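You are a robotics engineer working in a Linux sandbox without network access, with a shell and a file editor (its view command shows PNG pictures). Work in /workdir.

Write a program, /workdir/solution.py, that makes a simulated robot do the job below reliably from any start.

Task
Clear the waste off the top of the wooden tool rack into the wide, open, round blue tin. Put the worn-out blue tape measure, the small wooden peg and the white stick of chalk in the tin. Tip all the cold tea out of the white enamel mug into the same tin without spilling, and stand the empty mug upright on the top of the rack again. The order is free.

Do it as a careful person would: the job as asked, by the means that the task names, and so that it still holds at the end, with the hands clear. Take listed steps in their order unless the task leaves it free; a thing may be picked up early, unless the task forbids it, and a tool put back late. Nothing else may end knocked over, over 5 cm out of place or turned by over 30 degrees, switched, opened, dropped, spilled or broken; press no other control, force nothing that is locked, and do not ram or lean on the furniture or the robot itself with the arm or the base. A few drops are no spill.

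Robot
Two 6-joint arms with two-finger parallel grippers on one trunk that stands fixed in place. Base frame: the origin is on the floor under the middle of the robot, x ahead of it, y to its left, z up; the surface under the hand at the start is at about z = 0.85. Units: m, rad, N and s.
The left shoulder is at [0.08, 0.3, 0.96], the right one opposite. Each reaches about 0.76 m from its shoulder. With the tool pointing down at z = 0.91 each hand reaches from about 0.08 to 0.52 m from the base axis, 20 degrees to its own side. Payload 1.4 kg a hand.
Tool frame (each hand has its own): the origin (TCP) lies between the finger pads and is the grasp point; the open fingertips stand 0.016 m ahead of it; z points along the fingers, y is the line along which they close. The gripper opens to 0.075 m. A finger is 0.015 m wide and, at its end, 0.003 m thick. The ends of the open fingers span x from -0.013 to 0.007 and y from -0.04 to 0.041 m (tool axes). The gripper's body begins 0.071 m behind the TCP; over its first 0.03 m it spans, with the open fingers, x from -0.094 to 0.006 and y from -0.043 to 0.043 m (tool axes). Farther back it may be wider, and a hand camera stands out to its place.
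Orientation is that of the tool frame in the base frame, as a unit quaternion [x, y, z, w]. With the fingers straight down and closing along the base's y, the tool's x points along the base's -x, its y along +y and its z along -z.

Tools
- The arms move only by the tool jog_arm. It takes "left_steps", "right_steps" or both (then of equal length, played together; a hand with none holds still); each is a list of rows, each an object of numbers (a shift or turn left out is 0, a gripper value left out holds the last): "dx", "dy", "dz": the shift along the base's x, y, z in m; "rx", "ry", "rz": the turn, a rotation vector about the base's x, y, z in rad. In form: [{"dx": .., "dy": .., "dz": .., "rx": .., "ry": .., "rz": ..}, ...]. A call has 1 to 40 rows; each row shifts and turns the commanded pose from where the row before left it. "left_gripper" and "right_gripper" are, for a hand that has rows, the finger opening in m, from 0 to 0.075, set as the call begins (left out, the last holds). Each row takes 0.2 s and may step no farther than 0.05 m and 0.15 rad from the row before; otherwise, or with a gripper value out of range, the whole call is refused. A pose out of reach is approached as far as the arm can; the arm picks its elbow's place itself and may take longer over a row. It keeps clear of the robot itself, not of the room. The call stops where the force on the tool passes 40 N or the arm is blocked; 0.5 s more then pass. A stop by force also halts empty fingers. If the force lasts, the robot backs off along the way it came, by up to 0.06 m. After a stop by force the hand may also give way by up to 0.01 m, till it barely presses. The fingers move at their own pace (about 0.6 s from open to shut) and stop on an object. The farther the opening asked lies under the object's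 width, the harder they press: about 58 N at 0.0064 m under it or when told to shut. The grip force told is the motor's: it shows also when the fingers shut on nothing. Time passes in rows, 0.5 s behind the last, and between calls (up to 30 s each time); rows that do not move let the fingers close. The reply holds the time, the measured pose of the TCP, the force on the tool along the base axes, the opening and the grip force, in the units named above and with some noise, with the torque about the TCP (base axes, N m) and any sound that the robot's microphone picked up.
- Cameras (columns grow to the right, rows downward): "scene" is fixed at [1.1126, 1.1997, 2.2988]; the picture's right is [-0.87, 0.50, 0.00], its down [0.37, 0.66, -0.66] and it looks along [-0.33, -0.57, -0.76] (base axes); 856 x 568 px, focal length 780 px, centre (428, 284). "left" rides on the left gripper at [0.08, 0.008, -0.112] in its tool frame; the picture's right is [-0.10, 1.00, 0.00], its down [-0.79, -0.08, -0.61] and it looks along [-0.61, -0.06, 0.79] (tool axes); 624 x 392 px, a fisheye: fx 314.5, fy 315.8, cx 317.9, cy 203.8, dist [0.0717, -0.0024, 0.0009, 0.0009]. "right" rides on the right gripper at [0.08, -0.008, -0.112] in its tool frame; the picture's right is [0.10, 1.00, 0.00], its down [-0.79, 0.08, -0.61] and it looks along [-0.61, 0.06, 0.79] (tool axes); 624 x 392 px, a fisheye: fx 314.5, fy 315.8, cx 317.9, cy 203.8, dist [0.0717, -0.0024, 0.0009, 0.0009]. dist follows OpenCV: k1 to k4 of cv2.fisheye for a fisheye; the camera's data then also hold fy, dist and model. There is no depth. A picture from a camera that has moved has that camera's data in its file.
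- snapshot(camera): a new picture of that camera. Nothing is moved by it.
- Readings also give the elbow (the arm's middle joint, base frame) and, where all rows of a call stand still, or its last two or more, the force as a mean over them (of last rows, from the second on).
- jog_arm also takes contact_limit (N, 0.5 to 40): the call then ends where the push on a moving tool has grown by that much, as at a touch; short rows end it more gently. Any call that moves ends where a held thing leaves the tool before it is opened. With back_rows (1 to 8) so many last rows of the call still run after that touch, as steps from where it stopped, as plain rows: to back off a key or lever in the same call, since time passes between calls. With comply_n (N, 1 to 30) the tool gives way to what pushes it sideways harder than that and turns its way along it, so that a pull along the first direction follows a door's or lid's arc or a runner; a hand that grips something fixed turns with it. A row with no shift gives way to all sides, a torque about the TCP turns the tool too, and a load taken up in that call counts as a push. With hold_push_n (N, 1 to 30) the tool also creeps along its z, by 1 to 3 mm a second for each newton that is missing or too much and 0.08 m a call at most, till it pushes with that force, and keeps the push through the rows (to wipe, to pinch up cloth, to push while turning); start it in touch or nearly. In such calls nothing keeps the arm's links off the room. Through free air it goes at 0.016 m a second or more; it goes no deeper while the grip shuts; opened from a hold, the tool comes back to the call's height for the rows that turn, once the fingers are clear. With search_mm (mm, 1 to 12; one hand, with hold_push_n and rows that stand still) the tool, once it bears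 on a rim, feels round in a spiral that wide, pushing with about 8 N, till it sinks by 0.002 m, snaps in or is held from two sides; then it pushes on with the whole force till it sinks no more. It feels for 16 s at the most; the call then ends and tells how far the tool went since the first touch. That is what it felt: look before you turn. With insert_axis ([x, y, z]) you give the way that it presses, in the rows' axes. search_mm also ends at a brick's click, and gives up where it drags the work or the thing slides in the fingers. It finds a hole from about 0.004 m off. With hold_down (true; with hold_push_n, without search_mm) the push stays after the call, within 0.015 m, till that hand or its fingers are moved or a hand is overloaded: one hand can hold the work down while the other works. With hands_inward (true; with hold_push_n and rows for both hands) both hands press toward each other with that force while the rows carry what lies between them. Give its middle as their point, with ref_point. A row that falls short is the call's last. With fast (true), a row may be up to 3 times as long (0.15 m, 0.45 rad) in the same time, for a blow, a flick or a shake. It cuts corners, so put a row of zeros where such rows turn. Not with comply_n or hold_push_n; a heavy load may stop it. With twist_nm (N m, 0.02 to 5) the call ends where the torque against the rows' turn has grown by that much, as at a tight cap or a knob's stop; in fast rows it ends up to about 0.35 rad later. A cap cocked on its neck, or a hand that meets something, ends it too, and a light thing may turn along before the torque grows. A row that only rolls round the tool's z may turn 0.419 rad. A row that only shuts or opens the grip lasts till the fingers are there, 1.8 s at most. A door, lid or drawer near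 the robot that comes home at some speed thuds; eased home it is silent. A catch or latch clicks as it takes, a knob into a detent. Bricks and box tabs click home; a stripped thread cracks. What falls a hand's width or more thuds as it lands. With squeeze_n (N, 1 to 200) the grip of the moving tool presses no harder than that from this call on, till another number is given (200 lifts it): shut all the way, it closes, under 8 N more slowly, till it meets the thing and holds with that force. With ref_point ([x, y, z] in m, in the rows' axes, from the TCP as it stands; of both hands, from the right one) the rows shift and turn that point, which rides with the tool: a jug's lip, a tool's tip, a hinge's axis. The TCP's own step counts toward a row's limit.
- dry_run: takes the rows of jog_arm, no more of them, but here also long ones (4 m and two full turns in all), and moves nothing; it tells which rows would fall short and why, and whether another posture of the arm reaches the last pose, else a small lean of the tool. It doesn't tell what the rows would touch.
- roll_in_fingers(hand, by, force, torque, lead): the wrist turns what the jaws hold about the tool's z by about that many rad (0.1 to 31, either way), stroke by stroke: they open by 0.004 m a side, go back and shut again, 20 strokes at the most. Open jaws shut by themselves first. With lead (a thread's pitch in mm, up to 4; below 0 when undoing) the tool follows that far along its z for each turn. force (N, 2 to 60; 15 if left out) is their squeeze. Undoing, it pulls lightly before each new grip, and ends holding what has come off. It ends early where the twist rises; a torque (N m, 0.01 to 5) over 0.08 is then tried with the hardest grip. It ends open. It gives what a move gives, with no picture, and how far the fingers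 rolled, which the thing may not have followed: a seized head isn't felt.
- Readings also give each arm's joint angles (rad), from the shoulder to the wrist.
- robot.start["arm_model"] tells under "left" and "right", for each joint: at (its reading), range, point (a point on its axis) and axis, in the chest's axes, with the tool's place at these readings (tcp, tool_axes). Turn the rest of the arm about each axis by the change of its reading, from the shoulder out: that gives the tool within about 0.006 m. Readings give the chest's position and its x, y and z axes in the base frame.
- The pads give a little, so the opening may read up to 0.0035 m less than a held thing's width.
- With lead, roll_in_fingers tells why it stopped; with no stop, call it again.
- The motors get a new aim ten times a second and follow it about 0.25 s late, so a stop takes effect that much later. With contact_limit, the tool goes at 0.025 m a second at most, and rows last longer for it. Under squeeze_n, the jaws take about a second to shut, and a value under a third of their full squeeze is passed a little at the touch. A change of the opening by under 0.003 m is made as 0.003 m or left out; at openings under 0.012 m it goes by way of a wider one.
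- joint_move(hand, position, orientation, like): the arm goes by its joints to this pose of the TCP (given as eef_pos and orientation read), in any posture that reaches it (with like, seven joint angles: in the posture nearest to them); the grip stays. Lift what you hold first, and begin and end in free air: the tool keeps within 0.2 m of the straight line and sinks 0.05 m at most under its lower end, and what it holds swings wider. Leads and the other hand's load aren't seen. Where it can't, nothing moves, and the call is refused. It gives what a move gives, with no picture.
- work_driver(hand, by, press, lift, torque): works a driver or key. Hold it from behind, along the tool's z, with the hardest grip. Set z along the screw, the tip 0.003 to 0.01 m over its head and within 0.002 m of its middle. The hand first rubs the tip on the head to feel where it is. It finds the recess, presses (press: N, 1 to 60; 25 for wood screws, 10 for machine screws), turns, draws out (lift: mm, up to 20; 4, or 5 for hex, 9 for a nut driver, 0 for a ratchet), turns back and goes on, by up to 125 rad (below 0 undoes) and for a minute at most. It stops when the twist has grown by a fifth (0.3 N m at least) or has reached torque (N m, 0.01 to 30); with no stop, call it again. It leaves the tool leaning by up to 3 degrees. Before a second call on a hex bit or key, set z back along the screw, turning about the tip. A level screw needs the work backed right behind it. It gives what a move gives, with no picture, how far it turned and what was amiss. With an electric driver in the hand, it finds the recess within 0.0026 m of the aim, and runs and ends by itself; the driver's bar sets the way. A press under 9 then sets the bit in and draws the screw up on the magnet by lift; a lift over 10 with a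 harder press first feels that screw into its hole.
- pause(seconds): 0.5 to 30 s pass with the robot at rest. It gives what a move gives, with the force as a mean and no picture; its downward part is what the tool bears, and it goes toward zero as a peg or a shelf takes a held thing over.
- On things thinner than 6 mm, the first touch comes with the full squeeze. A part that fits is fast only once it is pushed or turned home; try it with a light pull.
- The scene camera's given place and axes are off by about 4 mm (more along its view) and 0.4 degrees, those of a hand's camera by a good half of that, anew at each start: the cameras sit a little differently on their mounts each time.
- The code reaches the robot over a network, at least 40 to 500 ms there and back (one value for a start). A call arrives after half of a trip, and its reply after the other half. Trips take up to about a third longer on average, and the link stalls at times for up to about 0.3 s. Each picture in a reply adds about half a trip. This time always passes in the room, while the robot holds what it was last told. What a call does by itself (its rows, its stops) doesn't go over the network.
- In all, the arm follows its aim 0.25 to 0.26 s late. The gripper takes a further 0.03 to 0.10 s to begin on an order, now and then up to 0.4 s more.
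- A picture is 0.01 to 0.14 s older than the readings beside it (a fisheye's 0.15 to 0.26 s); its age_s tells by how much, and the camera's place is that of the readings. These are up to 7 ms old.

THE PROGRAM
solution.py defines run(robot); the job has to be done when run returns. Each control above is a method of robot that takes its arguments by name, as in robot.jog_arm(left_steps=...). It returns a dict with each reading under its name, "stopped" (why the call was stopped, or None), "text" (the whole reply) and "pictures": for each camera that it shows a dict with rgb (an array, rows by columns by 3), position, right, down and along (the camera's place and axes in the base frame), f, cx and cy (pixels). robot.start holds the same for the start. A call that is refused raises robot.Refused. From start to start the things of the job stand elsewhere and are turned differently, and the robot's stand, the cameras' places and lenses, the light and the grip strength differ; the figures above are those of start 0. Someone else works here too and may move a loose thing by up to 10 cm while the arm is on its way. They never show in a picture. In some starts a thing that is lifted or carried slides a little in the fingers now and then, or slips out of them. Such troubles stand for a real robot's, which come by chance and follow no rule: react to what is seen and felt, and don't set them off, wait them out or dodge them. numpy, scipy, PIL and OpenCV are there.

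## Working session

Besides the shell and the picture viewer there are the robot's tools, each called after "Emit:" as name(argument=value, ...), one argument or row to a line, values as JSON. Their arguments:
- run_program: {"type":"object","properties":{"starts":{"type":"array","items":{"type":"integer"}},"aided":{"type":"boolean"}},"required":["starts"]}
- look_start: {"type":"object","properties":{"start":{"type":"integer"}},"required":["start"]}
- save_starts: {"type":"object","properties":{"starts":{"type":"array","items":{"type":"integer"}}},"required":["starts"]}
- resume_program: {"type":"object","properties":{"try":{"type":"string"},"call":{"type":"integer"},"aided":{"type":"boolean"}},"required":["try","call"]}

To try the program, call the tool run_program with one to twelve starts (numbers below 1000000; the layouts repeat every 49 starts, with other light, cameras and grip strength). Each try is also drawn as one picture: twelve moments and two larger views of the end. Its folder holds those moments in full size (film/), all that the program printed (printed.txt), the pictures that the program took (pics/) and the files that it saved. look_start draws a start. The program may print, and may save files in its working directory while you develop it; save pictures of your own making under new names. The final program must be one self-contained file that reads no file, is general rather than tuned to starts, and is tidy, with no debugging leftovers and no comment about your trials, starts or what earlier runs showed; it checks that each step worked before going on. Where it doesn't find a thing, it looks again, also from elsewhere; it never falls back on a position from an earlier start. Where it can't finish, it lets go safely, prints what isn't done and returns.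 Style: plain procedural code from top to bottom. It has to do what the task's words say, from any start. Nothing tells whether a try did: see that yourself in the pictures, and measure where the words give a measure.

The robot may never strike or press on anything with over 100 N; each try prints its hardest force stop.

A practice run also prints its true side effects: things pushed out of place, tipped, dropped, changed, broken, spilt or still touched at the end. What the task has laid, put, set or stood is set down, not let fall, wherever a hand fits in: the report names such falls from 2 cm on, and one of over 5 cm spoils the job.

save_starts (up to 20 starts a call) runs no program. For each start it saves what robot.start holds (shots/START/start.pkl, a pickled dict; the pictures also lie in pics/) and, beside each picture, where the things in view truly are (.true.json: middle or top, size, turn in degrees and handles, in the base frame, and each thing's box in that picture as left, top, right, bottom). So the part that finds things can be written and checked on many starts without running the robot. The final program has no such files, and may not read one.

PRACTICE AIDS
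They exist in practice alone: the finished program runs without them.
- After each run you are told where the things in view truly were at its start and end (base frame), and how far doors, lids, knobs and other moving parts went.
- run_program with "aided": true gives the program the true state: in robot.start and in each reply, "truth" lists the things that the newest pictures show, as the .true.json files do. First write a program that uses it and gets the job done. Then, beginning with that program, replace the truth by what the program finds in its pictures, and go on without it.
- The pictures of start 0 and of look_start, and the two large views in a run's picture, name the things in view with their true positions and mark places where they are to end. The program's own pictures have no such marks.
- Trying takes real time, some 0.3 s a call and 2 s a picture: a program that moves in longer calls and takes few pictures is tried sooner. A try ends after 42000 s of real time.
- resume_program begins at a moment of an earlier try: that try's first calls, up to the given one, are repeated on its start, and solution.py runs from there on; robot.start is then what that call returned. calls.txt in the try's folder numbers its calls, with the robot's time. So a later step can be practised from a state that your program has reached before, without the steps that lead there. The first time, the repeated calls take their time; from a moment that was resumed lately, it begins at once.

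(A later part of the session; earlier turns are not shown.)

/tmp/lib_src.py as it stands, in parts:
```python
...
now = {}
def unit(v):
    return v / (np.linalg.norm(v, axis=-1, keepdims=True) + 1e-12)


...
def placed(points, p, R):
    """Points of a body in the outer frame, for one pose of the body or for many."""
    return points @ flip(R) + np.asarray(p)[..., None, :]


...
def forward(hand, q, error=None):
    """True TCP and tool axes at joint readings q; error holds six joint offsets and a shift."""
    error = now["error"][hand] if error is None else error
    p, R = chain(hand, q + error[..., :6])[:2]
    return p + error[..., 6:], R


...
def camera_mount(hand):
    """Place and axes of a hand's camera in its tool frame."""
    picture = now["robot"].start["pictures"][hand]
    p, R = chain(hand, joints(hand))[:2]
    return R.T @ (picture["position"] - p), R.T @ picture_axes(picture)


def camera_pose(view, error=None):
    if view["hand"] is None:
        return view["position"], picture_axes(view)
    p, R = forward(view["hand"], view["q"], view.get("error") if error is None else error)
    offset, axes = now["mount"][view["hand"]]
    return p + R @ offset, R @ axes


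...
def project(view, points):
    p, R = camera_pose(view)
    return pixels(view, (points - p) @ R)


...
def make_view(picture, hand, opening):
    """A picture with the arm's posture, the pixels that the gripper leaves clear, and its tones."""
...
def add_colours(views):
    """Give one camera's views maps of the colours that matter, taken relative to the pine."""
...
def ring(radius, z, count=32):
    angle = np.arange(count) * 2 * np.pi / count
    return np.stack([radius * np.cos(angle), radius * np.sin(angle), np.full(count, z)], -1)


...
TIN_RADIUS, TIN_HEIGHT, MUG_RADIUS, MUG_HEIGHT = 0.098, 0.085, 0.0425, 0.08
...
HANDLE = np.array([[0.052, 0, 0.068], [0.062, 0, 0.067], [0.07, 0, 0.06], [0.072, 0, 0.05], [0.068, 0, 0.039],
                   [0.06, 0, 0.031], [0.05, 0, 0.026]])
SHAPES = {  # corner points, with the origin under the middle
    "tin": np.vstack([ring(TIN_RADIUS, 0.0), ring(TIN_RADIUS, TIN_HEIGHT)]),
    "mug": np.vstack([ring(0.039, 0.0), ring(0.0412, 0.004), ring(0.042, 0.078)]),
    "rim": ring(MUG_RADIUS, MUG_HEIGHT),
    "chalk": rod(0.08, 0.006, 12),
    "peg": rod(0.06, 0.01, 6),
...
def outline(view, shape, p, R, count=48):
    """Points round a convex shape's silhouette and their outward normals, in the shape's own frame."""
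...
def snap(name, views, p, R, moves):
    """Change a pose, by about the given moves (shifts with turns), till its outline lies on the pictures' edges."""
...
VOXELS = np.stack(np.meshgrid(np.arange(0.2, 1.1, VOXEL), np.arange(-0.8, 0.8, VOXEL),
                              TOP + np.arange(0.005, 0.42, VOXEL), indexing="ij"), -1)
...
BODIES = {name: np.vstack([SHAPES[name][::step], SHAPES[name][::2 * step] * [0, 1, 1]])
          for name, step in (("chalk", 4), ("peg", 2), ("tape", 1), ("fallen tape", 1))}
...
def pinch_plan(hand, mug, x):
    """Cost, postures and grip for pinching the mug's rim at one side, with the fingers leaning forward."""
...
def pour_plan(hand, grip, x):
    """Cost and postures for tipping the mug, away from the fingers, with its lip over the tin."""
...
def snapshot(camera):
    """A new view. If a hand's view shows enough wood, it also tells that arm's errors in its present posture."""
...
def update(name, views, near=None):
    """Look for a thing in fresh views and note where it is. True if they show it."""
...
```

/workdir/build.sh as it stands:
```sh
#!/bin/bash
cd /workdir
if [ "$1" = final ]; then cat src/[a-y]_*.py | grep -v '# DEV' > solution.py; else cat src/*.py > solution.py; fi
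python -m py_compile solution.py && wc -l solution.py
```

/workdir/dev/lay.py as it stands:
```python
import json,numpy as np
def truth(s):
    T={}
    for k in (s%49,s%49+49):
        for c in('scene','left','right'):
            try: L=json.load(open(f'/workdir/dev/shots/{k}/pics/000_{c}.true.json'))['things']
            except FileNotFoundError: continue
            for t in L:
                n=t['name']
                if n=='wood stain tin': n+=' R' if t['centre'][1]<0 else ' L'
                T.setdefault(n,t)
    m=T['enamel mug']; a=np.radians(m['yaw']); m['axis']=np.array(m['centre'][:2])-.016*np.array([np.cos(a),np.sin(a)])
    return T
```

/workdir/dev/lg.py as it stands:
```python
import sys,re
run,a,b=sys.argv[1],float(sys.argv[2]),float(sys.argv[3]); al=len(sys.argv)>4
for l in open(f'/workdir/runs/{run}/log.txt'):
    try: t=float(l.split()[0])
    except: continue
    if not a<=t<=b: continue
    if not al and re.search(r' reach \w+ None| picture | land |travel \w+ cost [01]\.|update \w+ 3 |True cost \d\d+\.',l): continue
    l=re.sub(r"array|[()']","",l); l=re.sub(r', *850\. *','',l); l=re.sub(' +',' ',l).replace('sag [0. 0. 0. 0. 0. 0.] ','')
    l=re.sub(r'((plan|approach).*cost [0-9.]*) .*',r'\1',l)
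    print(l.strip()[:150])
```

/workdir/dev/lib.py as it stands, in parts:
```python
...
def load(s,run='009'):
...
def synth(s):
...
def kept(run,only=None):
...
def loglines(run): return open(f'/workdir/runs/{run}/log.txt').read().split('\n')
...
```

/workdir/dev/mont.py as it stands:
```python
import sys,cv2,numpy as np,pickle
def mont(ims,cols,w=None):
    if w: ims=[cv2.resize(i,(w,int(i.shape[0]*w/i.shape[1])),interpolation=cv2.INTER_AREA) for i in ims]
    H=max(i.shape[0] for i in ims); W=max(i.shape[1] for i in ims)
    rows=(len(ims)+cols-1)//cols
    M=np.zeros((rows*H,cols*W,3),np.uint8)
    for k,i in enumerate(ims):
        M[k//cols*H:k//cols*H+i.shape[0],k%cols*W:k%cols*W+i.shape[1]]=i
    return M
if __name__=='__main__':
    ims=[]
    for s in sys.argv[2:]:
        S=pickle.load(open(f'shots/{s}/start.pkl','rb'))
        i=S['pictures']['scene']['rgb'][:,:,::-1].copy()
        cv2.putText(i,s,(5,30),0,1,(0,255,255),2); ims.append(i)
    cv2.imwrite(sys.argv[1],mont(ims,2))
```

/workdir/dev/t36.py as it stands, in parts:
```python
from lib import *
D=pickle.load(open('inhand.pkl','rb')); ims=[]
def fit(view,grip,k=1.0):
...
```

```bash
cd /workdir && python dev/lg.py 016_start161 80 105 a; echo; grep -E "^(17[0-9]|18[0-9]|19[0-9]|2[0-6][0-9]) " runs/016_start153/log.txt | grep -vE "picture|local|travel" | cut -c1-210
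```

```text
87 reach left None miss [-1.8 3.4 3.8] w 0.0445
87 picture 11 left
87 local left match 0.87 [-2.5 0.9 -1.5]
87 update chalk 1 chalk, [592.3, 201.2], yaw 87 score 0.86/0.21 sight 1.00
92 reach left None miss [0.8 0.7 3.8] sag [-3.3 9.1 1. 1.7 -4.9 1.2] w 0.0445
93 land left miss [0.4 0.9 0.5] depth 0.0020 [2.0, 0.2, 1.1]
94 land left miss [1. 0.9 0.1] depth 0.0055 [7.6, 0.1, 2.8]
99 grasp left chalk w 0.0000 0.1 None
104 reach left None miss [ 2.1 0. -4.7] w 0.0451
104 ===== chalk False 103.7
104 travel left cost 1.1

175 reach left None miss [-0.5 -2.3 -3.5] sag [0. 0. 0. 0. 0. 0.] w 0.0451
175 rim score 0.77 [-3.4  1.6  1. ] along -3.9
179 reach left None miss [-0.4 -0.9  1.3] sag [  0.4   7.6  10.5 -11.9   6.8   2.9] w 0.0451
181 grasp left mug w 0.0097 57.1 None
186 reach left None miss [-2.7  1.  -6.2] sag [  0. -28. -12. -35.   0.   0.] w 0.0097
186 in hand score 0.79 rim shift [0.5 1.4 2.6] turn [ 0.2  1.1 -0.2] up [-3.3 -5.1 56.7]
186 approach left cost 0.5 [0.179, -0.813, -0.901, 2.057, -0.006, 0.005, -0.004, 0.004, 0.183, 0.114, 0.119]
196 reach left None miss [0.3 0.4 2.8] sag [ -2.7  -4.2 -29.4 -27.5  -8.5   7.6] w 0.0097
196 in hand score 1.01 rim shift [ 7.9 -1.8 -6.4] turn [-2.9 -0.3  3.5] up [-20.6 -12.3  51.7]
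196 glance tape ('0.42', array([0.7, 2.1, 0. ]))
196 update tin 3 ('tin', array([ 421.4, -110.8,  850. ]), 'yaw 0 score 0.31/0.00 sight 0.85')
196 again cost 18.5
196 approach left cost 0.4 [0.309, -0.492, -0.783, 2.066, -0.002, 0.004, -0.001, -0.007, 0.187, 0.118, 0.114]
204 reach left None miss [ 2.1 -4.6 -4.9] sag [ -2.7  -4.2 -29.4 -27.5  -8.5   7.6] w 0.0088
204 in hand score 0.77 rim shift [-3.9  3.2 11.5] turn [ 4.4  4.  -5.2] up [ -6.9 -12.2  55.2]
204 glance tape ('0.49', array([0.7, 2.3, 0. ]))
204 update tin 3 ('tin', array([ 421.8, -110.8,  850. ]), 'yaw 0 score 0.35/0.00 sight 0.81')
204 again cost 16.7
204 approach left cost 0.5 [0.167, -0.948, -0.945, 2.057, -0.002, 0.005, -0.004, -0.003, 0.167, 0.117, 0.125]
214 reach left None miss [-2.3 -2.5  4.4] sag [ -2.7  -4.2 -29.4 -27.5  -8.5   7.6] w 0.0088
214 in hand score 0.86 rim shift [-4.7  0.9  4. ] turn [ 0.1 -0.8 -0.1] up [-17.7  -7.6  53.6]
214 glance tape ('0.43', array([0.9, 1.5, 0. ]))
214 update tin 3 ('tin', array([ 422. , -111.5,  850. ]), 'yaw 0 score 0.30/0.02 sight 0.85')
214 again cost 16.1
214 approach left cost 0.6 [-0.036, -0.847, -0.945, 2.054, -0.003, 0.021, -0.007, -0.016, 0.179, 0.115, 0.128]
224 reach left None miss [-0.9 -1.3 -1.4] sag [  1.2 -27.8 -11.2 -46.9  -3.1  -5.1] w 0.0088
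224 in hand score 0.84 rim shift [-0.4 -0.1 -1.2] turn [ 0.1 -1.7 -0. ] up [-17.6  -7.5  53.7]
224 glance tape ('0.42', array([0.9, 1.9, 0. ]))
224 update tin 3 ('tin', array([ 422. , -110.9,  850. ]), 'yaw 0 score 0.31/0.00 sight 0.87')
230 reach left None miss [ 0.2  2.  -2.3] sag [  1.2 -27.8 -11.2 -46.9  -3.1  -5.1] w 0.0088
233 reach left None miss [-1.4  2.6 -5.6] sag [  1.2 -27.8 -11.2 -46.9  -3.1  -5.1] w 0.0088
236 reach left None miss [ 0.3  2.7 -2.8] sag [  1.2 -27.8 -11.2 -46.9  -3.1  -5.1] w 0.0088
238 reach left None miss [1.  0.9 3.5] sag [  1.2 -27.8 -11.2 -46.9  -3.1  -5.1] w 0.0087
242 reach left None miss [-0.4  1.   3.6] sag [  4.2  -4.4 -10.  -39.9  -7.5  13.1] w 0.0086
245 reach left None miss [1.  0.4 3. ] sag [  4.2  -4.4 -10.  -39.9  -7.5  13.1] w 0.0086
256 reach left None miss [ 3.8 -0.4  5.9] sag [  4.2  -4.4 -10.  -39.9  -7.5  13.1] w 0.0086
256 in hand score 0.97 rim shift [ 11.3  -2.  -13. ] turn [-2.  -0.3  2.5] up [-21.7  -9.6  51.8]
256 approach left cost 0.0 [0.006, -0.128, 0.275, 0.0]
264 reach left None miss [ 1.7 -0.8  8.9] sag [  4.2  -4.4 -10.  -39.9  -7.5  13.1] w 0.0086
264 in hand score 0.84 rim shift [-11.8   0.9  13.7] turn [ 1.2 -0.2 -1.6] up [-1.6  1.6 57. ]
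264 glance tape ('0.59', array([0.8, 1.6, 0. ]))
264 update tin 3 ('tin', array([ 421.4, -111.5,  850. ]), 'yaw 0 score 0.54/0.00 sight 0.45')
```

```bash
cd /workdir && grep -E "plan \w+ chalk" runs/016_start161/log.txt | cut -c1-200; ls runs/016_start161 runs/016_start161/film | tr '\n' ' '; sed -n 1,45p runs/016_start161/calls.txt | tail -22 | cut -c1-220
```

```text
52 plan left chalk None cost 1.0 [-1.142, 0.439, 0.232, 0.04, 0.23, 0.373, 0.565, -0.01, 0.514, 0.011, 0.153]
52 plan right chalk None cost 18.5 [-0.268, 0.936, 1.849, 0.008, 0.27, 0.405, -1.487, 0.687, -0.271, 0.045, 0.0]
154 plan left chalk None cost 0.6 [1.426, 0.16, -0.073, 0.022, -0.017, 0.36, -0.744, -0.446, -0.343, 0.004, 0.191]
154 plan right chalk None cost 5.8 [0.075, 0.932, -0.337, 0.049, -0.437, 0.545, -0.006, -0.311, -0.014, 0.0, 0.172]
runs/016_start161: calls.txt film film.png kept.pkl log.txt pics printed.txt show_011.jpg show_023.jpg show_030.jpg show_037.jpg show_038.jpg show_041.jpg show_044.jpg show_047.jpg show_052.jpg solution.py  runs/016_start161/film: 00_0s.png 01_26s.png 02_49s.png 03_99s.png 04_131s.png 05_180s.png 06_213s.png 07_249s.png 08_295s.png 09_337s.png 10_371s.png 11_419s.png 24 52.5 s jog_arm
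25 52.8 s snapshot
26 87.1 s jog_arm
27 87.3 s snapshot
28 90.6 s jog_arm
29 91.5 s jog_arm
30 93.1 s jog_arm
31 94.0 s jog_arm
32 97.9 s jog_arm
33 99.0 s jog_arm
34 100.0 s jog_arm
35 101.9 s jog_arm
36 103.7 s jog_arm
37 108.0 s jog_arm
38 111.5 s jog_arm
39 111.8 s snapshot
40 115.4 s jog_arm
41 115.6 s snapshot
42 120.1 s jog_arm
43 120.3 s snapshot
44 123.8 s jog_arm
45 124.0 s snapshot
```

View /workdir/runs/016_start161/film.png

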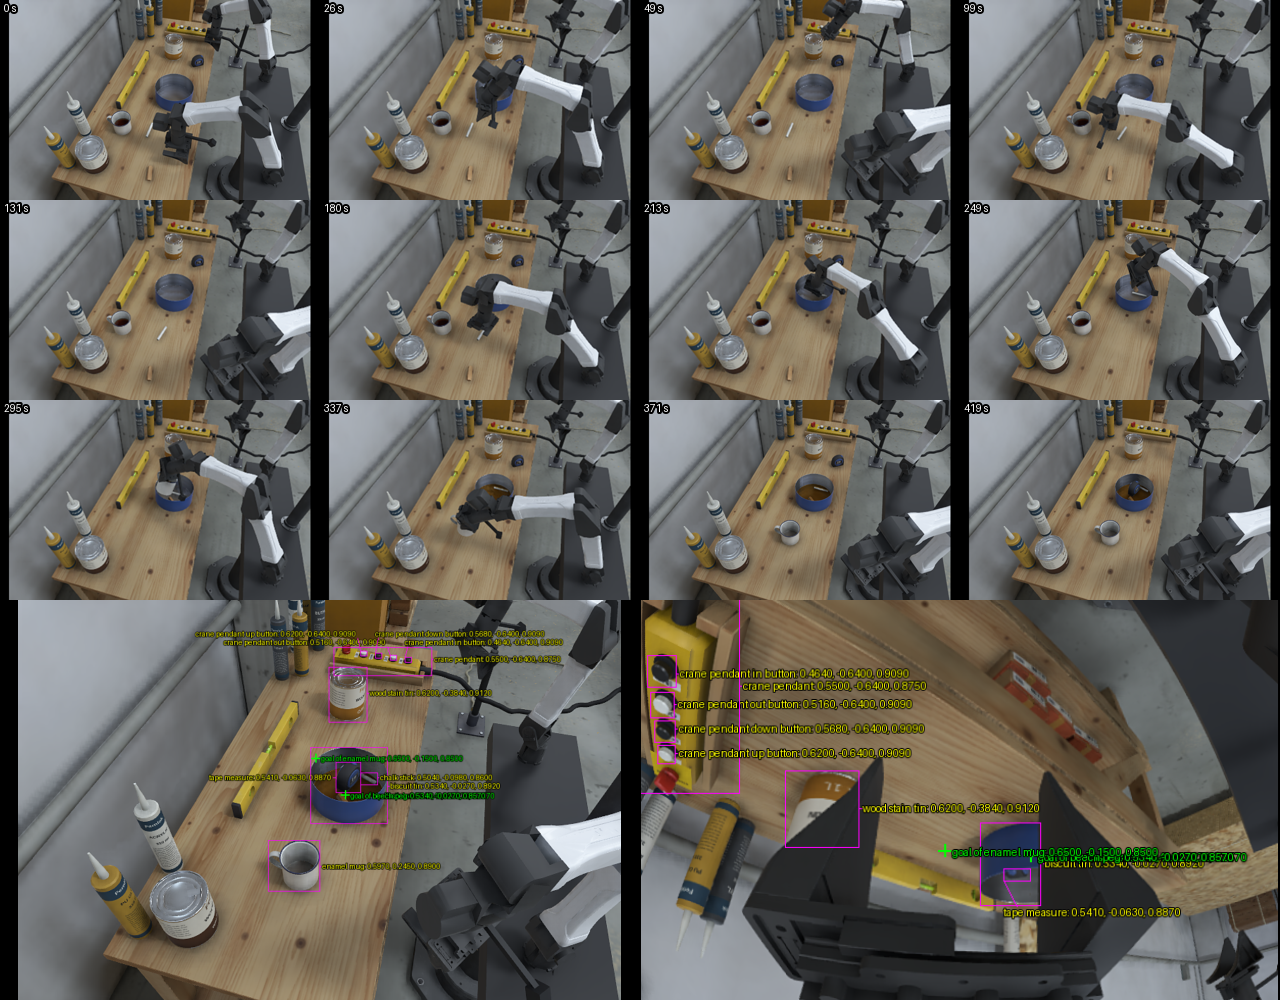

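```bash
cd /workdir && cat > solution.py <<'E'
import cv2
def run(robot):
    for c in ("left", "scene"):
        p = robot.snapshot(camera=c)["pictures"][c]
        cv2.imwrite("look_%s.png" % c, p["rgb"][..., ::-1])
E
```

```text
(no output)
```

Emit:
resume_program(
  try="016_start161",
  call=31,
)

```text
start 161: the program ran to its end; ended at 95 s after 2 calls; force stops 0; side effects: none; picture: runs/017_start161/film.png
truly, at the start (base frame, m): tape measure middle [0.455, -0.33, 0.883], turned -147.0 degrees; biscuit tin middle [0.534, -0.027, 0.892], turned 76.0 degrees; chalk stick middle [0.597, 0.208, 0.856], turned 87.0 degrees; beech peg middle [0.534, 0.411, 0.859], turned 102.0 degrees; enamel mug middle [0.739, 0.228, 0.89], turned -1.0 degrees; tool rack top top [0.65, -0.15, 0.85], turned -90.0 degrees; crane pendant in button middle [0.464, -0.64, 0.909], slid to -0.0 (shut 0.0, open 0.004); crane pendant out button middle [0.516, -0.64, 0.909], slid to -0.0 (shut 0.0, open 0.004); crane pendant middle [0.55, -0.64, 0.875], turned -90.0 degrees; crane pendant down button middle [0.568, -0.64, 0.909], slid to -0.0 (shut 0.0, open 0.004); crane pendant up button middle [0.62, -0.64, 0.909], slid to -0.0 (shut 0.0, open 0.004); wood stain tin middle [0.62, -0.384, 0.912], turned -90.0 degrees; crane pendant stop switch middle [0.682, -0.64, 0.915], turned to 0.0 degrees (shut 0.0, open 90.0); wood stain tin middle [0.77, 0.42, 0.912], turned -60.0 degrees
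truly, at the end (base frame, m): tape measure middle [0.455, -0.33, 0.883], turned -147.0 degrees; biscuit tin middle [0.534, -0.027, 0.892], turned 76.0 degrees; chalk stick middle [0.536, 0.21, 0.856], turned 76.0 degrees; beech peg middle [0.534, 0.411, 0.859], turned 102.0 degrees; enamel mug middle [0.739, 0.228, 0.89], turned -1.0 degrees; tool rack top top [0.65, -0.15, 0.85], turned -90.0 degrees; wood stain tin middle [0.77, 0.42, 0.912], turned -60.0 degrees; sealant cartridge middle [0.88, 0.3, 0.992], turned -125.0 degrees; crane pendant in button middle [0.464, -0.64, 0.909], slid to -0.0 (shut 0.0, open 0.004); spirit level middle [0.78, -0.1, 0.876], turned 88.0 degrees; crane pendant out button middle [0.516, -0.64, 0.909], slid to -0.0 (shut 0.0, open 0.004); glue cartridge middle [0.87, 0.46, 0.992], turned -78.0 degrees; wood stain tin middle [0.62, -0.384, 0.912], turned -90.0 degrees; crane pendant down button middle [0.568, -0.64, 0.909], slid to -0.0 (shut 0.0, open 0.004); crane pendant middle [0.55, -0.64, 0.875], turned -90.0 degrees; wood screw box middle [0.5, 0.2, 0.455], turned -83.0 degrees
truly, parts that move: crane pendant in button slides from 0 (shut) to 4 (open) mm: -0 at the start, -0 to -0 on the way, -0 at the end; crane pendant out button slides from 0 (shut) to 4 (open) mm: -0 at the start, -0 to -0 on the way, -0 at the end; crane pendant down button slides from 0 (shut) to 4 (open) mm: -0 at the start, -0 to -0 on the way, -0 at the end; crane pendant up button slides from 0 (shut) to 4 (open) mm: -0 at the start, -0 to -0 on the way, -0 at the end; crane pendant stop switch turns from 0 (shut) to 90 (open) degrees: 0 at the start, 0 to 0 on the way, 0 at the end
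```

Emit:
resume_program(
  try="016_start161",
  call=28,
)

```text
start 161: the program ran to its end; ended at 91 s after 2 calls; force stops 0; side effects: none; picture: runs/018_start161/film.png
truly, at the start (base frame, m): tape measure middle [0.455, -0.33, 0.883], turned -147.0 degrees; biscuit tin middle [0.534, -0.027, 0.892], turned 76.0 degrees; chalk stick middle [0.597, 0.208, 0.856], turned 87.0 degrees; beech peg middle [0.534, 0.411, 0.859], turned 102.0 degrees; enamel mug middle [0.739, 0.228, 0.89], turned -1.0 degrees; tool rack top top [0.65, -0.15, 0.85], turned -90.0 degrees; crane pendant in button middle [0.464, -0.64, 0.909], slid to -0.0 (shut 0.0, open 0.004); crane pendant out button middle [0.516, -0.64, 0.909], slid to -0.0 (shut 0.0, open 0.004); crane pendant middle [0.55, -0.64, 0.875], turned -90.0 degrees; crane pendant down button middle [0.568, -0.64, 0.909], slid to -0.0 (shut 0.0, open 0.004); crane pendant up button middle [0.62, -0.64, 0.909], slid to -0.0 (shut 0.0, open 0.004); wood stain tin middle [0.62, -0.384, 0.912], turned -90.0 degrees; crane pendant stop switch middle [0.682, -0.64, 0.915], turned to 0.0 degrees (shut 0.0, open 90.0); wood stain tin middle [0.77, 0.42, 0.912], turned -60.0 degrees
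truly, at the end (base frame, m): tape measure middle [0.455, -0.33, 0.883], turned -147.0 degrees; biscuit tin middle [0.534, -0.027, 0.892], turned 76.0 degrees; chalk stick middle [0.536, 0.21, 0.856], turned 76.0 degrees; beech peg middle [0.534, 0.411, 0.859], turned 102.0 degrees; enamel mug middle [0.739, 0.228, 0.89], turned -1.0 degrees; tool rack top top [0.65, -0.15, 0.85], turned -90.0 degrees; wood stain tin middle [0.77, 0.42, 0.912], turned -60.0 degrees; sealant cartridge middle [0.88, 0.3, 0.992], turned -125.0 degrees; crane pendant in button middle [0.464, -0.64, 0.909], slid to -0.0 (shut 0.0, open 0.004); spirit level middle [0.78, -0.1, 0.876], turned 88.0 degrees; crane pendant out button middle [0.516, -0.64, 0.909], slid to -0.0 (shut 0.0, open 0.004); glue cartridge middle [0.87, 0.46, 0.992], turned -78.0 degrees; wood stain tin middle [0.62, -0.384, 0.912], turned -90.0 degrees; crane pendant down button middle [0.568, -0.64, 0.909], slid to -0.0 (shut 0.0, open 0.004); crane pendant middle [0.55, -0.64, 0.875], turned -90.0 degrees; crane pendant up button middle [0.62, -0.64, 0.909], slid to -0.0 (shut 0.0, open 0.004)
truly, parts that move: crane pendant in button slides from 0 (shut) to 4 (open) mm: -0 at the start, -0 to -0 on the way, -0 at the end; crane pendant out button slides from 0 (shut) to 4 (open) mm: -0 at the start, -0 to -0 on the way, -0 at the end; crane pendant down button slides from 0 (shut) to 4 (open) mm: -0 at the start, -0 to -0 on the way, -0 at the end; crane pendant up button slides from 0 (shut) to 4 (open) mm: -0 at the start, -0 to -0 on the way, -0 at the end; crane pendant stop switch turns from 0 (shut) to 90 (open) degrees: 0 at the start, 0 to 0 on the way, 0 at the end
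```

```bash
cd /workdir && ./build.sh; ls runs/016_start153/show*; cat dev/sh.py; python dev/sh.py 016_start153 $(ls runs/016_start153/show* | sed 's/.*show_0*//; s/.jpg//' | sed -n 4,9p)
```

```text
1349 solution.py
runs/016_start153/show_011.jpg
runs/016_start153/show_018.jpg
runs/016_start153/show_025.jpg
runs/016_start153/show_026.jpg
runs/016_start153/show_029.jpg
runs/016_start153/show_032.jpg
runs/016_start153/show_035.jpg
runs/016_start153/show_038.jpg
runs/016_start153/show_041.jpg
runs/016_start153/show_044.jpg
runs/016_start153/show_049.jpg
import sys,cv2,numpy as np
run=sys.argv[1]; ims=[]
for i in sys.argv[2:]:
    im=cv2.imread(f'/workdir/runs/{run}/show_{int(i):03d}.jpg'); cv2.putText(im,i,(5,20),0,0.7,(0,0,255),2); ims.append(im)
while len(ims)%2: ims.append(ims[0]*0)
cv2.imwrite('/workdir/pics/sh.png',np.vstack([np.hstack(ims[i:i+2]) for i in range(0,len(ims),2)]))
```

View /workdir/pics/sh.png

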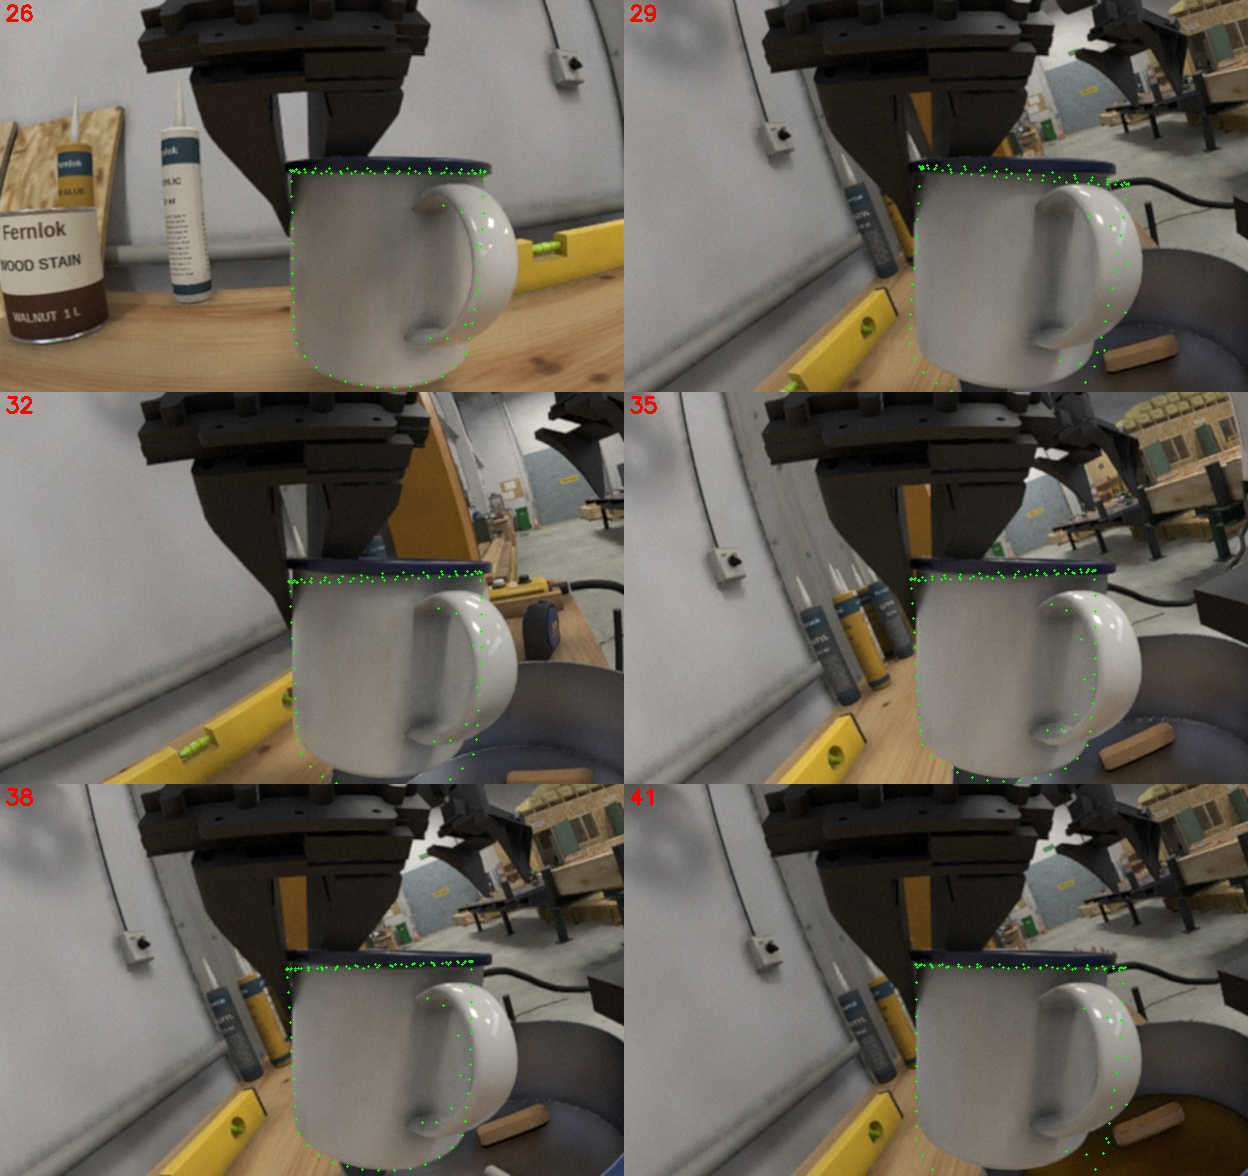

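```bash
cd /workdir/dev && grep -E "plan left mug" ../runs/016_start153/log.txt; cat > t56.py <<'E'
exec(open('lib.py').read())
synth(6)
mug=now['things']['mug']
l=[l for l in loglines('016_start153') if 'plan left mug None' in l][0]
x=np.array([eval(l[l.index('['):])])
c,q,grip=pinch_plan('left',mug,x); grip=(grip[0][0],grip[1][0])
for l in loglines('016_start153'):
    if 'approach left' in l and l.count(',')==10:
        x=np.array([eval(l[l.index('['):])])
        c,q=pour_plan('left',grip,x)
        print(c); print(np.degrees(q[0]))
E
python t56.py
```

```text
163 plan left mug None cost 0.5 [0.398, 0.973, 0.773, 0.008, 0.005, 0.173, -0.852, -0.734, 2.068, -0.002, 0.024, -0.004, -0.019, 0.179, 0.117, 0.125]
[0.5]
[[-40.9  34.7 -33.8  40.2  -8.9  27.5]
 [-44.6  30.8 -23.3  29.1  -3.1  42.4]
 [-48.   25.5  -7.4  11.6   0.5  57.4]
 [-50.5  21.6   9.7 -10.7   0.9  72.5]
 [-51.6  19.2  22.7 -31.3  -2.8  86.7]
 [-50.7  21.1  33.5 -54.7 -11.2  98.6]
 [-47.9  29.1  39.3 -80.  -23.4 106.4]]
[14.2]
[[-43.2  31.9 -31.7  43.    4.6  15.7]
 [-47.7  33.6 -31.4  40.   13.5  29.9]
 [-52.4  31.9 -22.   28.   22.   45. ]
 [-56.7  29.3  -7.4   8.2  28.6  61.9]
 [-60.2  27.3   5.5 -13.8  31.8  81.1]
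 [-62.3  28.3  18.  -40.4  30.1 100.8]
 [-62.6  33.7  27.1 -67.4  22.8 118.4]]
[0.6]
[[-39.7  37.9 -35.3  39.4 -14.7  32.6]
 [-43.2  32.9 -24.3  28.2 -10.   47.3]
 [-46.2  26.8  -8.3  11.   -7.7  61.8]
 [-48.2  22.1   8.7 -10.3  -9.   75.8]
 [-48.6  19.4  21.7 -30.8 -14.5  88.3]
 [-47.   21.5  31.9 -54.1 -24.3  97.9]
 [-43.9  30.3  36.2 -80.5 -36.9 102.1]]
[20.3]
[[-38.8  30.9 -24.4  31.  -12.8  28.2]
 [-42.2  26.6 -12.1  16.  -10.2  42.4]
 [-44.8  22.6   2.7  -3.5 -10.7  56.1]
 [-46.1  21.4  17.  -26.4 -14.9  68.6]
 [-45.9  22.2  26.1 -46.9 -23.   78.7]
 [-44.2  28.   31.2 -70.3 -34.2  84.4]
 [-41.5  39.9  28.8 -96.9 -46.   82.9]]
```

```bash
cd /workdir/dev && cat > t57.py <<'E'
# collect the in-hand mug pictures with the planned grip
exec(open('lib.py').read())
OUT=[]
for run in sorted(d.split('/')[-2] for d in glob.glob('/workdir/runs/01[1236]*/kept.pkl')):
    L=loglines(run); plans={}; seq=None; last=None; items=[]
    for i,l in enumerate(L):
        w=l.split()
        if len(w)<3: continue
        if w[1]=='picture': last=int(w[2])
        if w[1]=='plan' and w[3]=='mug': plans[w[2],w[4]!='None']=eval(l[l.index('['):])
        if w[1]=='grasp' and w[3]=='mug':
            nx=[m for m in L[i:] if ' approach ' in m][:1]
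            relay=bool(nx) and nx[0].count(',')==3
            seq=dict(run=run,hand=w[2],x=plans.get((w[2],relay)),hover=last,pics=[]); items.append(seq)
        if w[1:3]==['in','hand'] and seq: seq['pics'].append(last)
    items=[s for s in items if s['pics'] and s['x']]
    if not items: continue
    K,V=kept(run,list(range(11))+[i for s in items for i in s['pics']])
    for s in items:
        now['things']=dict(V[s['pics'][0]]['things']); now['clutter']=np.ones(VOXELS.shape[:3])
        g=pinch_plan(s['hand'],now['things']['mug'],np.array([s['x']]))[2]
        s['grip']=(g[0][0],g[1][0]); s['mount']=K['mount']; s['error']=K['error']; s['pine']=now['pine']
        s['views']=[{k:v for k,v in V[i].items() if k in('rgb','position','right','down','along','f','fy','cx','cy','dist','hand','opening')} for i in s['pics']]
        OUT.append(s)
pickle.dump(OUT,open('inhand.pkl','wb')); print(len(OUT),sum(len(s['views']) for s in OUT))
E
python t57.py
cat > t58.py <<'E'
exec(open('lib.py').read())
mode=sys.argv[1]
D=pickle.load(open('inhand.pkl','rb'))
def measure(hand,view):
    (p, R), grip = forward(hand, view["q"]), now["grip"][hand]
    place, axes = p + R @ grip[0], R @ grip[1]
    if 'm' in mode:
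        handle=placed(HANDLE[1:],place,axes)
        cv2.polylines(view['clear'],[np.int32(project(view,handle))],False,0,int(0.02*view['f']/np.linalg.norm(handle[2]-camera_pose(view)[0])))
    slides = np.c_[R.T * [[0.006], [0.001], [0.006]], np.zeros((3, 3))]
    pivots = np.array([0.1 * R[:, 1], 0.08 * unit(np.cross(R[:, 1], axes[:, 2]))])
    moves = np.vstack([slides, np.c_[np.cross(pivots, place + 0.03 * axes[:, 2] - p), pivots]])
    fits=[snap("mug", [view], place, axes, size * moves) for size in ((0.3,1,1,2) if 'p' in mode else (1, 1, 2, 2))]
    pen=(lambda f: 12*np.linalg.norm(placed(BODIES['mug'],f['p'],f['R'])-placed(BODIES['mug'],place,axes),axis=1).mean()) if 'p' in mode else (lambda f:0)
    mug=max(fits,key=lambda f:f['score']-pen(f))
    if mug["score"] > 0.45: now["grip"][hand] = R.T @ (mug["p"] - p), R.T @ mug["R"]
    return mug
J=[];ims=[]
for s in D:
    now.update(mount=s['mount'],error=s['error'],pine=s['pine'],grip={s['hand']:s['grip']}); out=[]
    for k,pic in enumerate(s['views']):
        v=add_colours([make_view({a:b for a,b in pic.items() if a not in('hand','opening')},s['hand'],pic['opening'])])[0]
        g0=now['grip'][s['hand']]; m=measure(s['hand'],v); g1=now['grip'][s['hand']]
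        d=np.linalg.norm(g1[0]+g1[1][:,2]*.08-g0[0]-g0[1][:,2]*.08)*1e3; a=np.degrees(Rotation.from_matrix(g1[1]@g0[1].T).magnitude())
        out.append('%.2f:%.0f/%.0f'%(m['score'],d,a))
        if k: J.append((d,a))
        if k==1:
            im=v['rgb'][...,::-1].copy()
            for u in project(v,placed(np.vstack([outline(v,SHAPES['mug'],m['p'],m['R'])[0],HANDLE,ring(MUG_RADIUS,.079,40)]),m['p'],m['R'])): cv2.circle(im,(int(u[0]),int(u[1])),2,(0,255,0),-1)
            ims.append(cv2.resize(im[::-1,::-1],None,fx=.42,fy=.42,interpolation=cv2.INTER_AREA))
    print(s['run'],' '.join(out))
J=np.array(J); print(mode,'mean',J.mean(0),'p90',np.percentile(J,90,axis=0),'max',J.max(0))
while len(ims)%5: ims.append(ims[0]*0)
cv2.imwrite(f'../pics/t58{mode}.png',np.vstack([np.hstack(ims[i:i+5]) for i in range(0,len(ims),5)]))
E
(python t58.py x > /tmp/a.txt & python t58.py m > /tmp/b.txt; wait; python t58.py mp > /tmp/c.txt; paste /tmp/a.txt <(cut -d' ' -f2- /tmp/c.txt) | column -t -s$'\t'; tail -1 /tmp/b.txt)
```

```text
23 84
m mean [3.8 2. ] p90 [7.1 4.2] max [15.  7.]bash: column: command not found
```

```bash
cd /workdir/dev && paste -d'|' /tmp/a.txt <(cut -d' ' -f2- /tmp/c.txt) | cut -c1-200
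```

```text
011_start107 0.74:2/3|0.76:3/3
011_start120 1.00:6/9|1.03:3/4
012_start107 0.97:38/18 1.20:7/1 1.19:1/1 1.33:1/1 1.28:1/1 1.26:1/1|1.03:39/18 1.22:4/1 1.08:2/1 1.13:5/3 1.13:4/1 1.15:2/2
012_start107 1.08:10/7 1.01:4/1|1.13:11/7 1.06:4/1
012_start107 1.09:9/2 1.08:0/0 0.87:1/1 1.04:6/0 1.02:6/2 1.08:4/3|0.74:10/3 0.75:3/4 0.60:2/2 0.71:3/1 0.87:4/1 0.94:11/7
012_start131 1.05:3/1 0.87:5/2 0.86:4/1 1.13:8/1|1.07:4/1 0.88:3/2 0.87:1/0 1.11:6/2
013_start100 0.89:8/6 1.09:7/1|0.76:8/6 1.21:3/1
013_start100 1.15:5/4 0.94:1/1 0.92:1/1 1.10:3/2|1.14:5/4 0.93:2/2 0.93:1/0 1.11:2/1
013_start123 0.88:13/11 1.05:0/1 1.12:1/0 1.07:6/2|0.78:14/8 1.03:2/2 1.06:1/1 1.06:4/0
013_start74 0.90:11/10 1.06:2/2 1.10:0/1 1.00:5/7|0.91:11/9 1.09:2/1 1.16:1/1 1.05:6/8
013_start83 0.77:17/2 0.92:6/2|0.75:19/3 0.98:6/1
013_start83 1.15:2/1 0.88:2/1 0.91:2/3 1.09:1/0|1.11:3/1 0.72:2/2 0.76:2/1 1.00:1/0
013_start98 0.86:4/2 0.83:6/1 0.83:3/1 0.81:1/0 1.04:1/0|0.89:1/1 0.95:2/1 0.88:0/1 0.89:2/1 1.15:0/0
016_start151 1.07:9/1 1.02:3/3 1.00:3/1 1.00:1/1|1.04:8/1 0.99:2/1 1.01:3/3 1.00:3/0
016_start153 0.78:2/1 1.00:10/5 0.80:12/8 0.84:15/8 1.08:6/5 1.08:4/3 0.70:4/3|0.67:6/3 0.82:1/1 0.69:2/2 0.93:4/1 1.03:3/2 1.25:8/3 0.80:3/4
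016_start155 0.92:6/0 1.03:5/3 0.91:4/0 0.95:2/2|0.82:7/1 0.86:3/3 0.75:2/1 0.84:1/2
016_start157 0.86:3/4 1.00:2/1|0.90:3/4 1.04:1/0
016_start157 1.07:3/6 0.83:3/3 0.93:1/1 1.14:3/2|1.07:3/6 0.83:3/2 0.93:1/1 1.14:3/2
016_start158 1.03:8/6 1.09:1/4|1.08:8/7 1.04:2/4
016_start158 1.04:8/4 0.98:3/4 0.80:7/2 1.09:5/1|1.17:5/1 1.05:7/3 0.95:5/3 1.14:14/1
016_start160 0.88:8/1 0.84:8/8 0.74:10/8 0.85:24/2|0.69:6/2 0.78:11/12 0.53:10/6 0.64:9/7
016_start161 0.73:3/0 0.83:4/3 0.91:6/1 0.98:2/0|0.72:2/2 0.82:3/2 0.87:3/0 0.97:3/1
016_start162 0.96:3/3 0.96:3/3 0.95:3/2 0.93:1/1|1.00:4/4 1.02:2/2 1.09:1/1 0.94:3/3
x mean [4.1 2.1] p90 [7.6 4.6] max [24.5  8.5]|mean [3.4 2.1] p90 [6.6 3.7] max [13.6 12.1]
```

View /workdir/pics/t58mp.png

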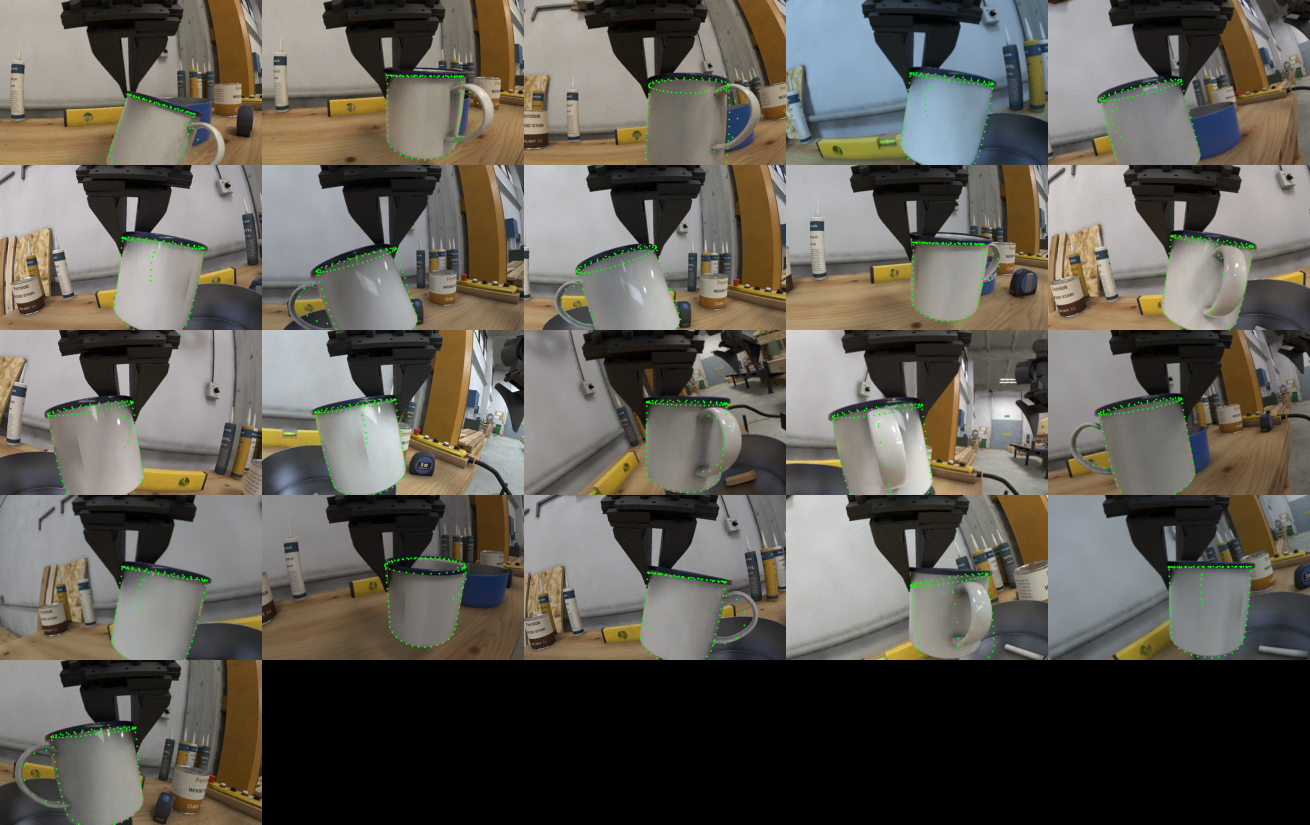

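```bash
cd /workdir/dev && sed -i 's/(lambda f: 12\*np/(lambda f: float(sys.argv[2])*np/' t58.py && (python t58.py p 12 > /tmp/a.txt & python t58.py p 25 > /tmp/b.txt; wait; python t58.py mp 25 > /tmp/c.txt;  paste -d'|' /tmp/b.txt <(cut -d' ' -f2- /tmp/c.txt) | cut -c1-200; tail -1 /tmp/a.txt)
```

```text
011_start107 0.74:2/3|0.76:3/3
011_start120 0.99:3/4|1.03:3/4
012_start107 0.92:38/18 1.20:6/2 1.17:1/1 1.30:2/1 1.30:2/1 1.28:1/0|1.03:39/18 1.22:4/1 1.08:2/1 1.13:5/3 1.13:4/1 1.15:2/2
012_start107 1.02:9/7 0.92:4/0|1.13:11/7 1.06:4/1
012_start107 1.09:8/3 1.07:1/2 0.87:0/0 1.00:3/2 1.04:2/1 1.08:4/4|0.73:8/4 0.74:2/2 0.66:1/1 0.71:5/4 0.87:3/1 0.83:2/2
012_start131 1.07:4/1 0.88:3/2 0.87:1/0 1.11:6/2|1.07:4/1 0.88:3/2 0.87:1/0 1.11:6/2
013_start100 0.85:8/6 1.06:3/0|0.76:8/6 1.21:3/1
013_start100 1.13:5/4 0.93:2/2 0.93:1/0 1.11:2/1|1.13:5/3 0.95:2/1 0.92:2/1 1.11:3/1
013_start123 0.88:13/11 1.07:0/1 1.12:0/1 1.05:5/2|0.78:14/8 1.03:2/2 1.06:1/1 1.04:2/1
013_start74 0.91:11/9 1.05:2/1 1.03:2/3 0.99:3/3|0.91:11/9 1.09:2/1 1.16:1/1 1.00:4/1
013_start83 0.69:14/2 0.90:9/2|0.68:15/2 0.99:8/1
013_start83 1.15:2/1 0.88:1/2 0.91:1/1 1.14:1/1|1.11:3/1 0.72:2/2 0.76:1/1 1.02:1/1
013_start98 0.85:2/1 0.85:3/0 0.81:2/2 0.77:1/1 1.01:1/2|0.89:1/1 0.95:2/1 0.88:0/1 0.89:2/1 1.15:0/0
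016_start151 1.04:8/1 0.99:2/1 1.01:2/2 1.00:2/0|1.04:8/1 0.99:2/1 1.01:3/3 0.99:2/0
016_start153 0.77:2/1 0.97:7/5 0.81:10/8 0.74:1/2 0.90:4/4 0.98:2/2 0.69:6/2|0.64:4/2 0.83:2/2 0.73:5/2 1.25:1/0 1.06:1/1 1.06:1/1 0.89:3/0
016_start155 0.97:7/1 1.00:1/1 0.94:1/0 0.93:2/3|0.82:7/1 0.83:1/1 0.76:1/2 0.79:1/3
016_start157 0.86:3/4 0.99:0/1|0.90:3/4 1.04:1/0
016_start157 1.07:3/6 0.83:3/2 0.93:1/1 1.14:3/2|1.07:3/6 0.83:3/2 0.93:1/1 1.14:3/2
016_start158 1.04:7/6 1.09:1/3|1.08:8/7 1.03:1/4
016_start158 1.11:5/2 0.99:7/2 0.91:4/3 0.86:6/1|1.17:5/1 1.05:7/3 0.95:5/3 1.02:7/1
016_start160 0.88:6/2 0.82:4/1 0.62:3/2 0.74:1/1|0.69:6/2 0.60:3/1 0.68:11/2 0.82:17/2
016_start161 0.72:2/2 0.82:3/2 0.92:5/0 0.98:4/1|0.72:2/2 0.82:3/2 0.87:3/0 0.97:3/1
016_start162 0.95:3/3 0.96:5/3 0.96:1/0 0.89:4/3|0.99:3/3 0.98:2/1 1.08:1/1 0.94:4/4
p mean [2.8 1.7] p90 [5.6 3.2] max [10.1  7.6]|mean [3.  1.5] p90 [5.1 2.5] max [17.   4.4]
p mean [3.3 1.7] p90 [6.1 3.2] max [15.2  5.1]
```

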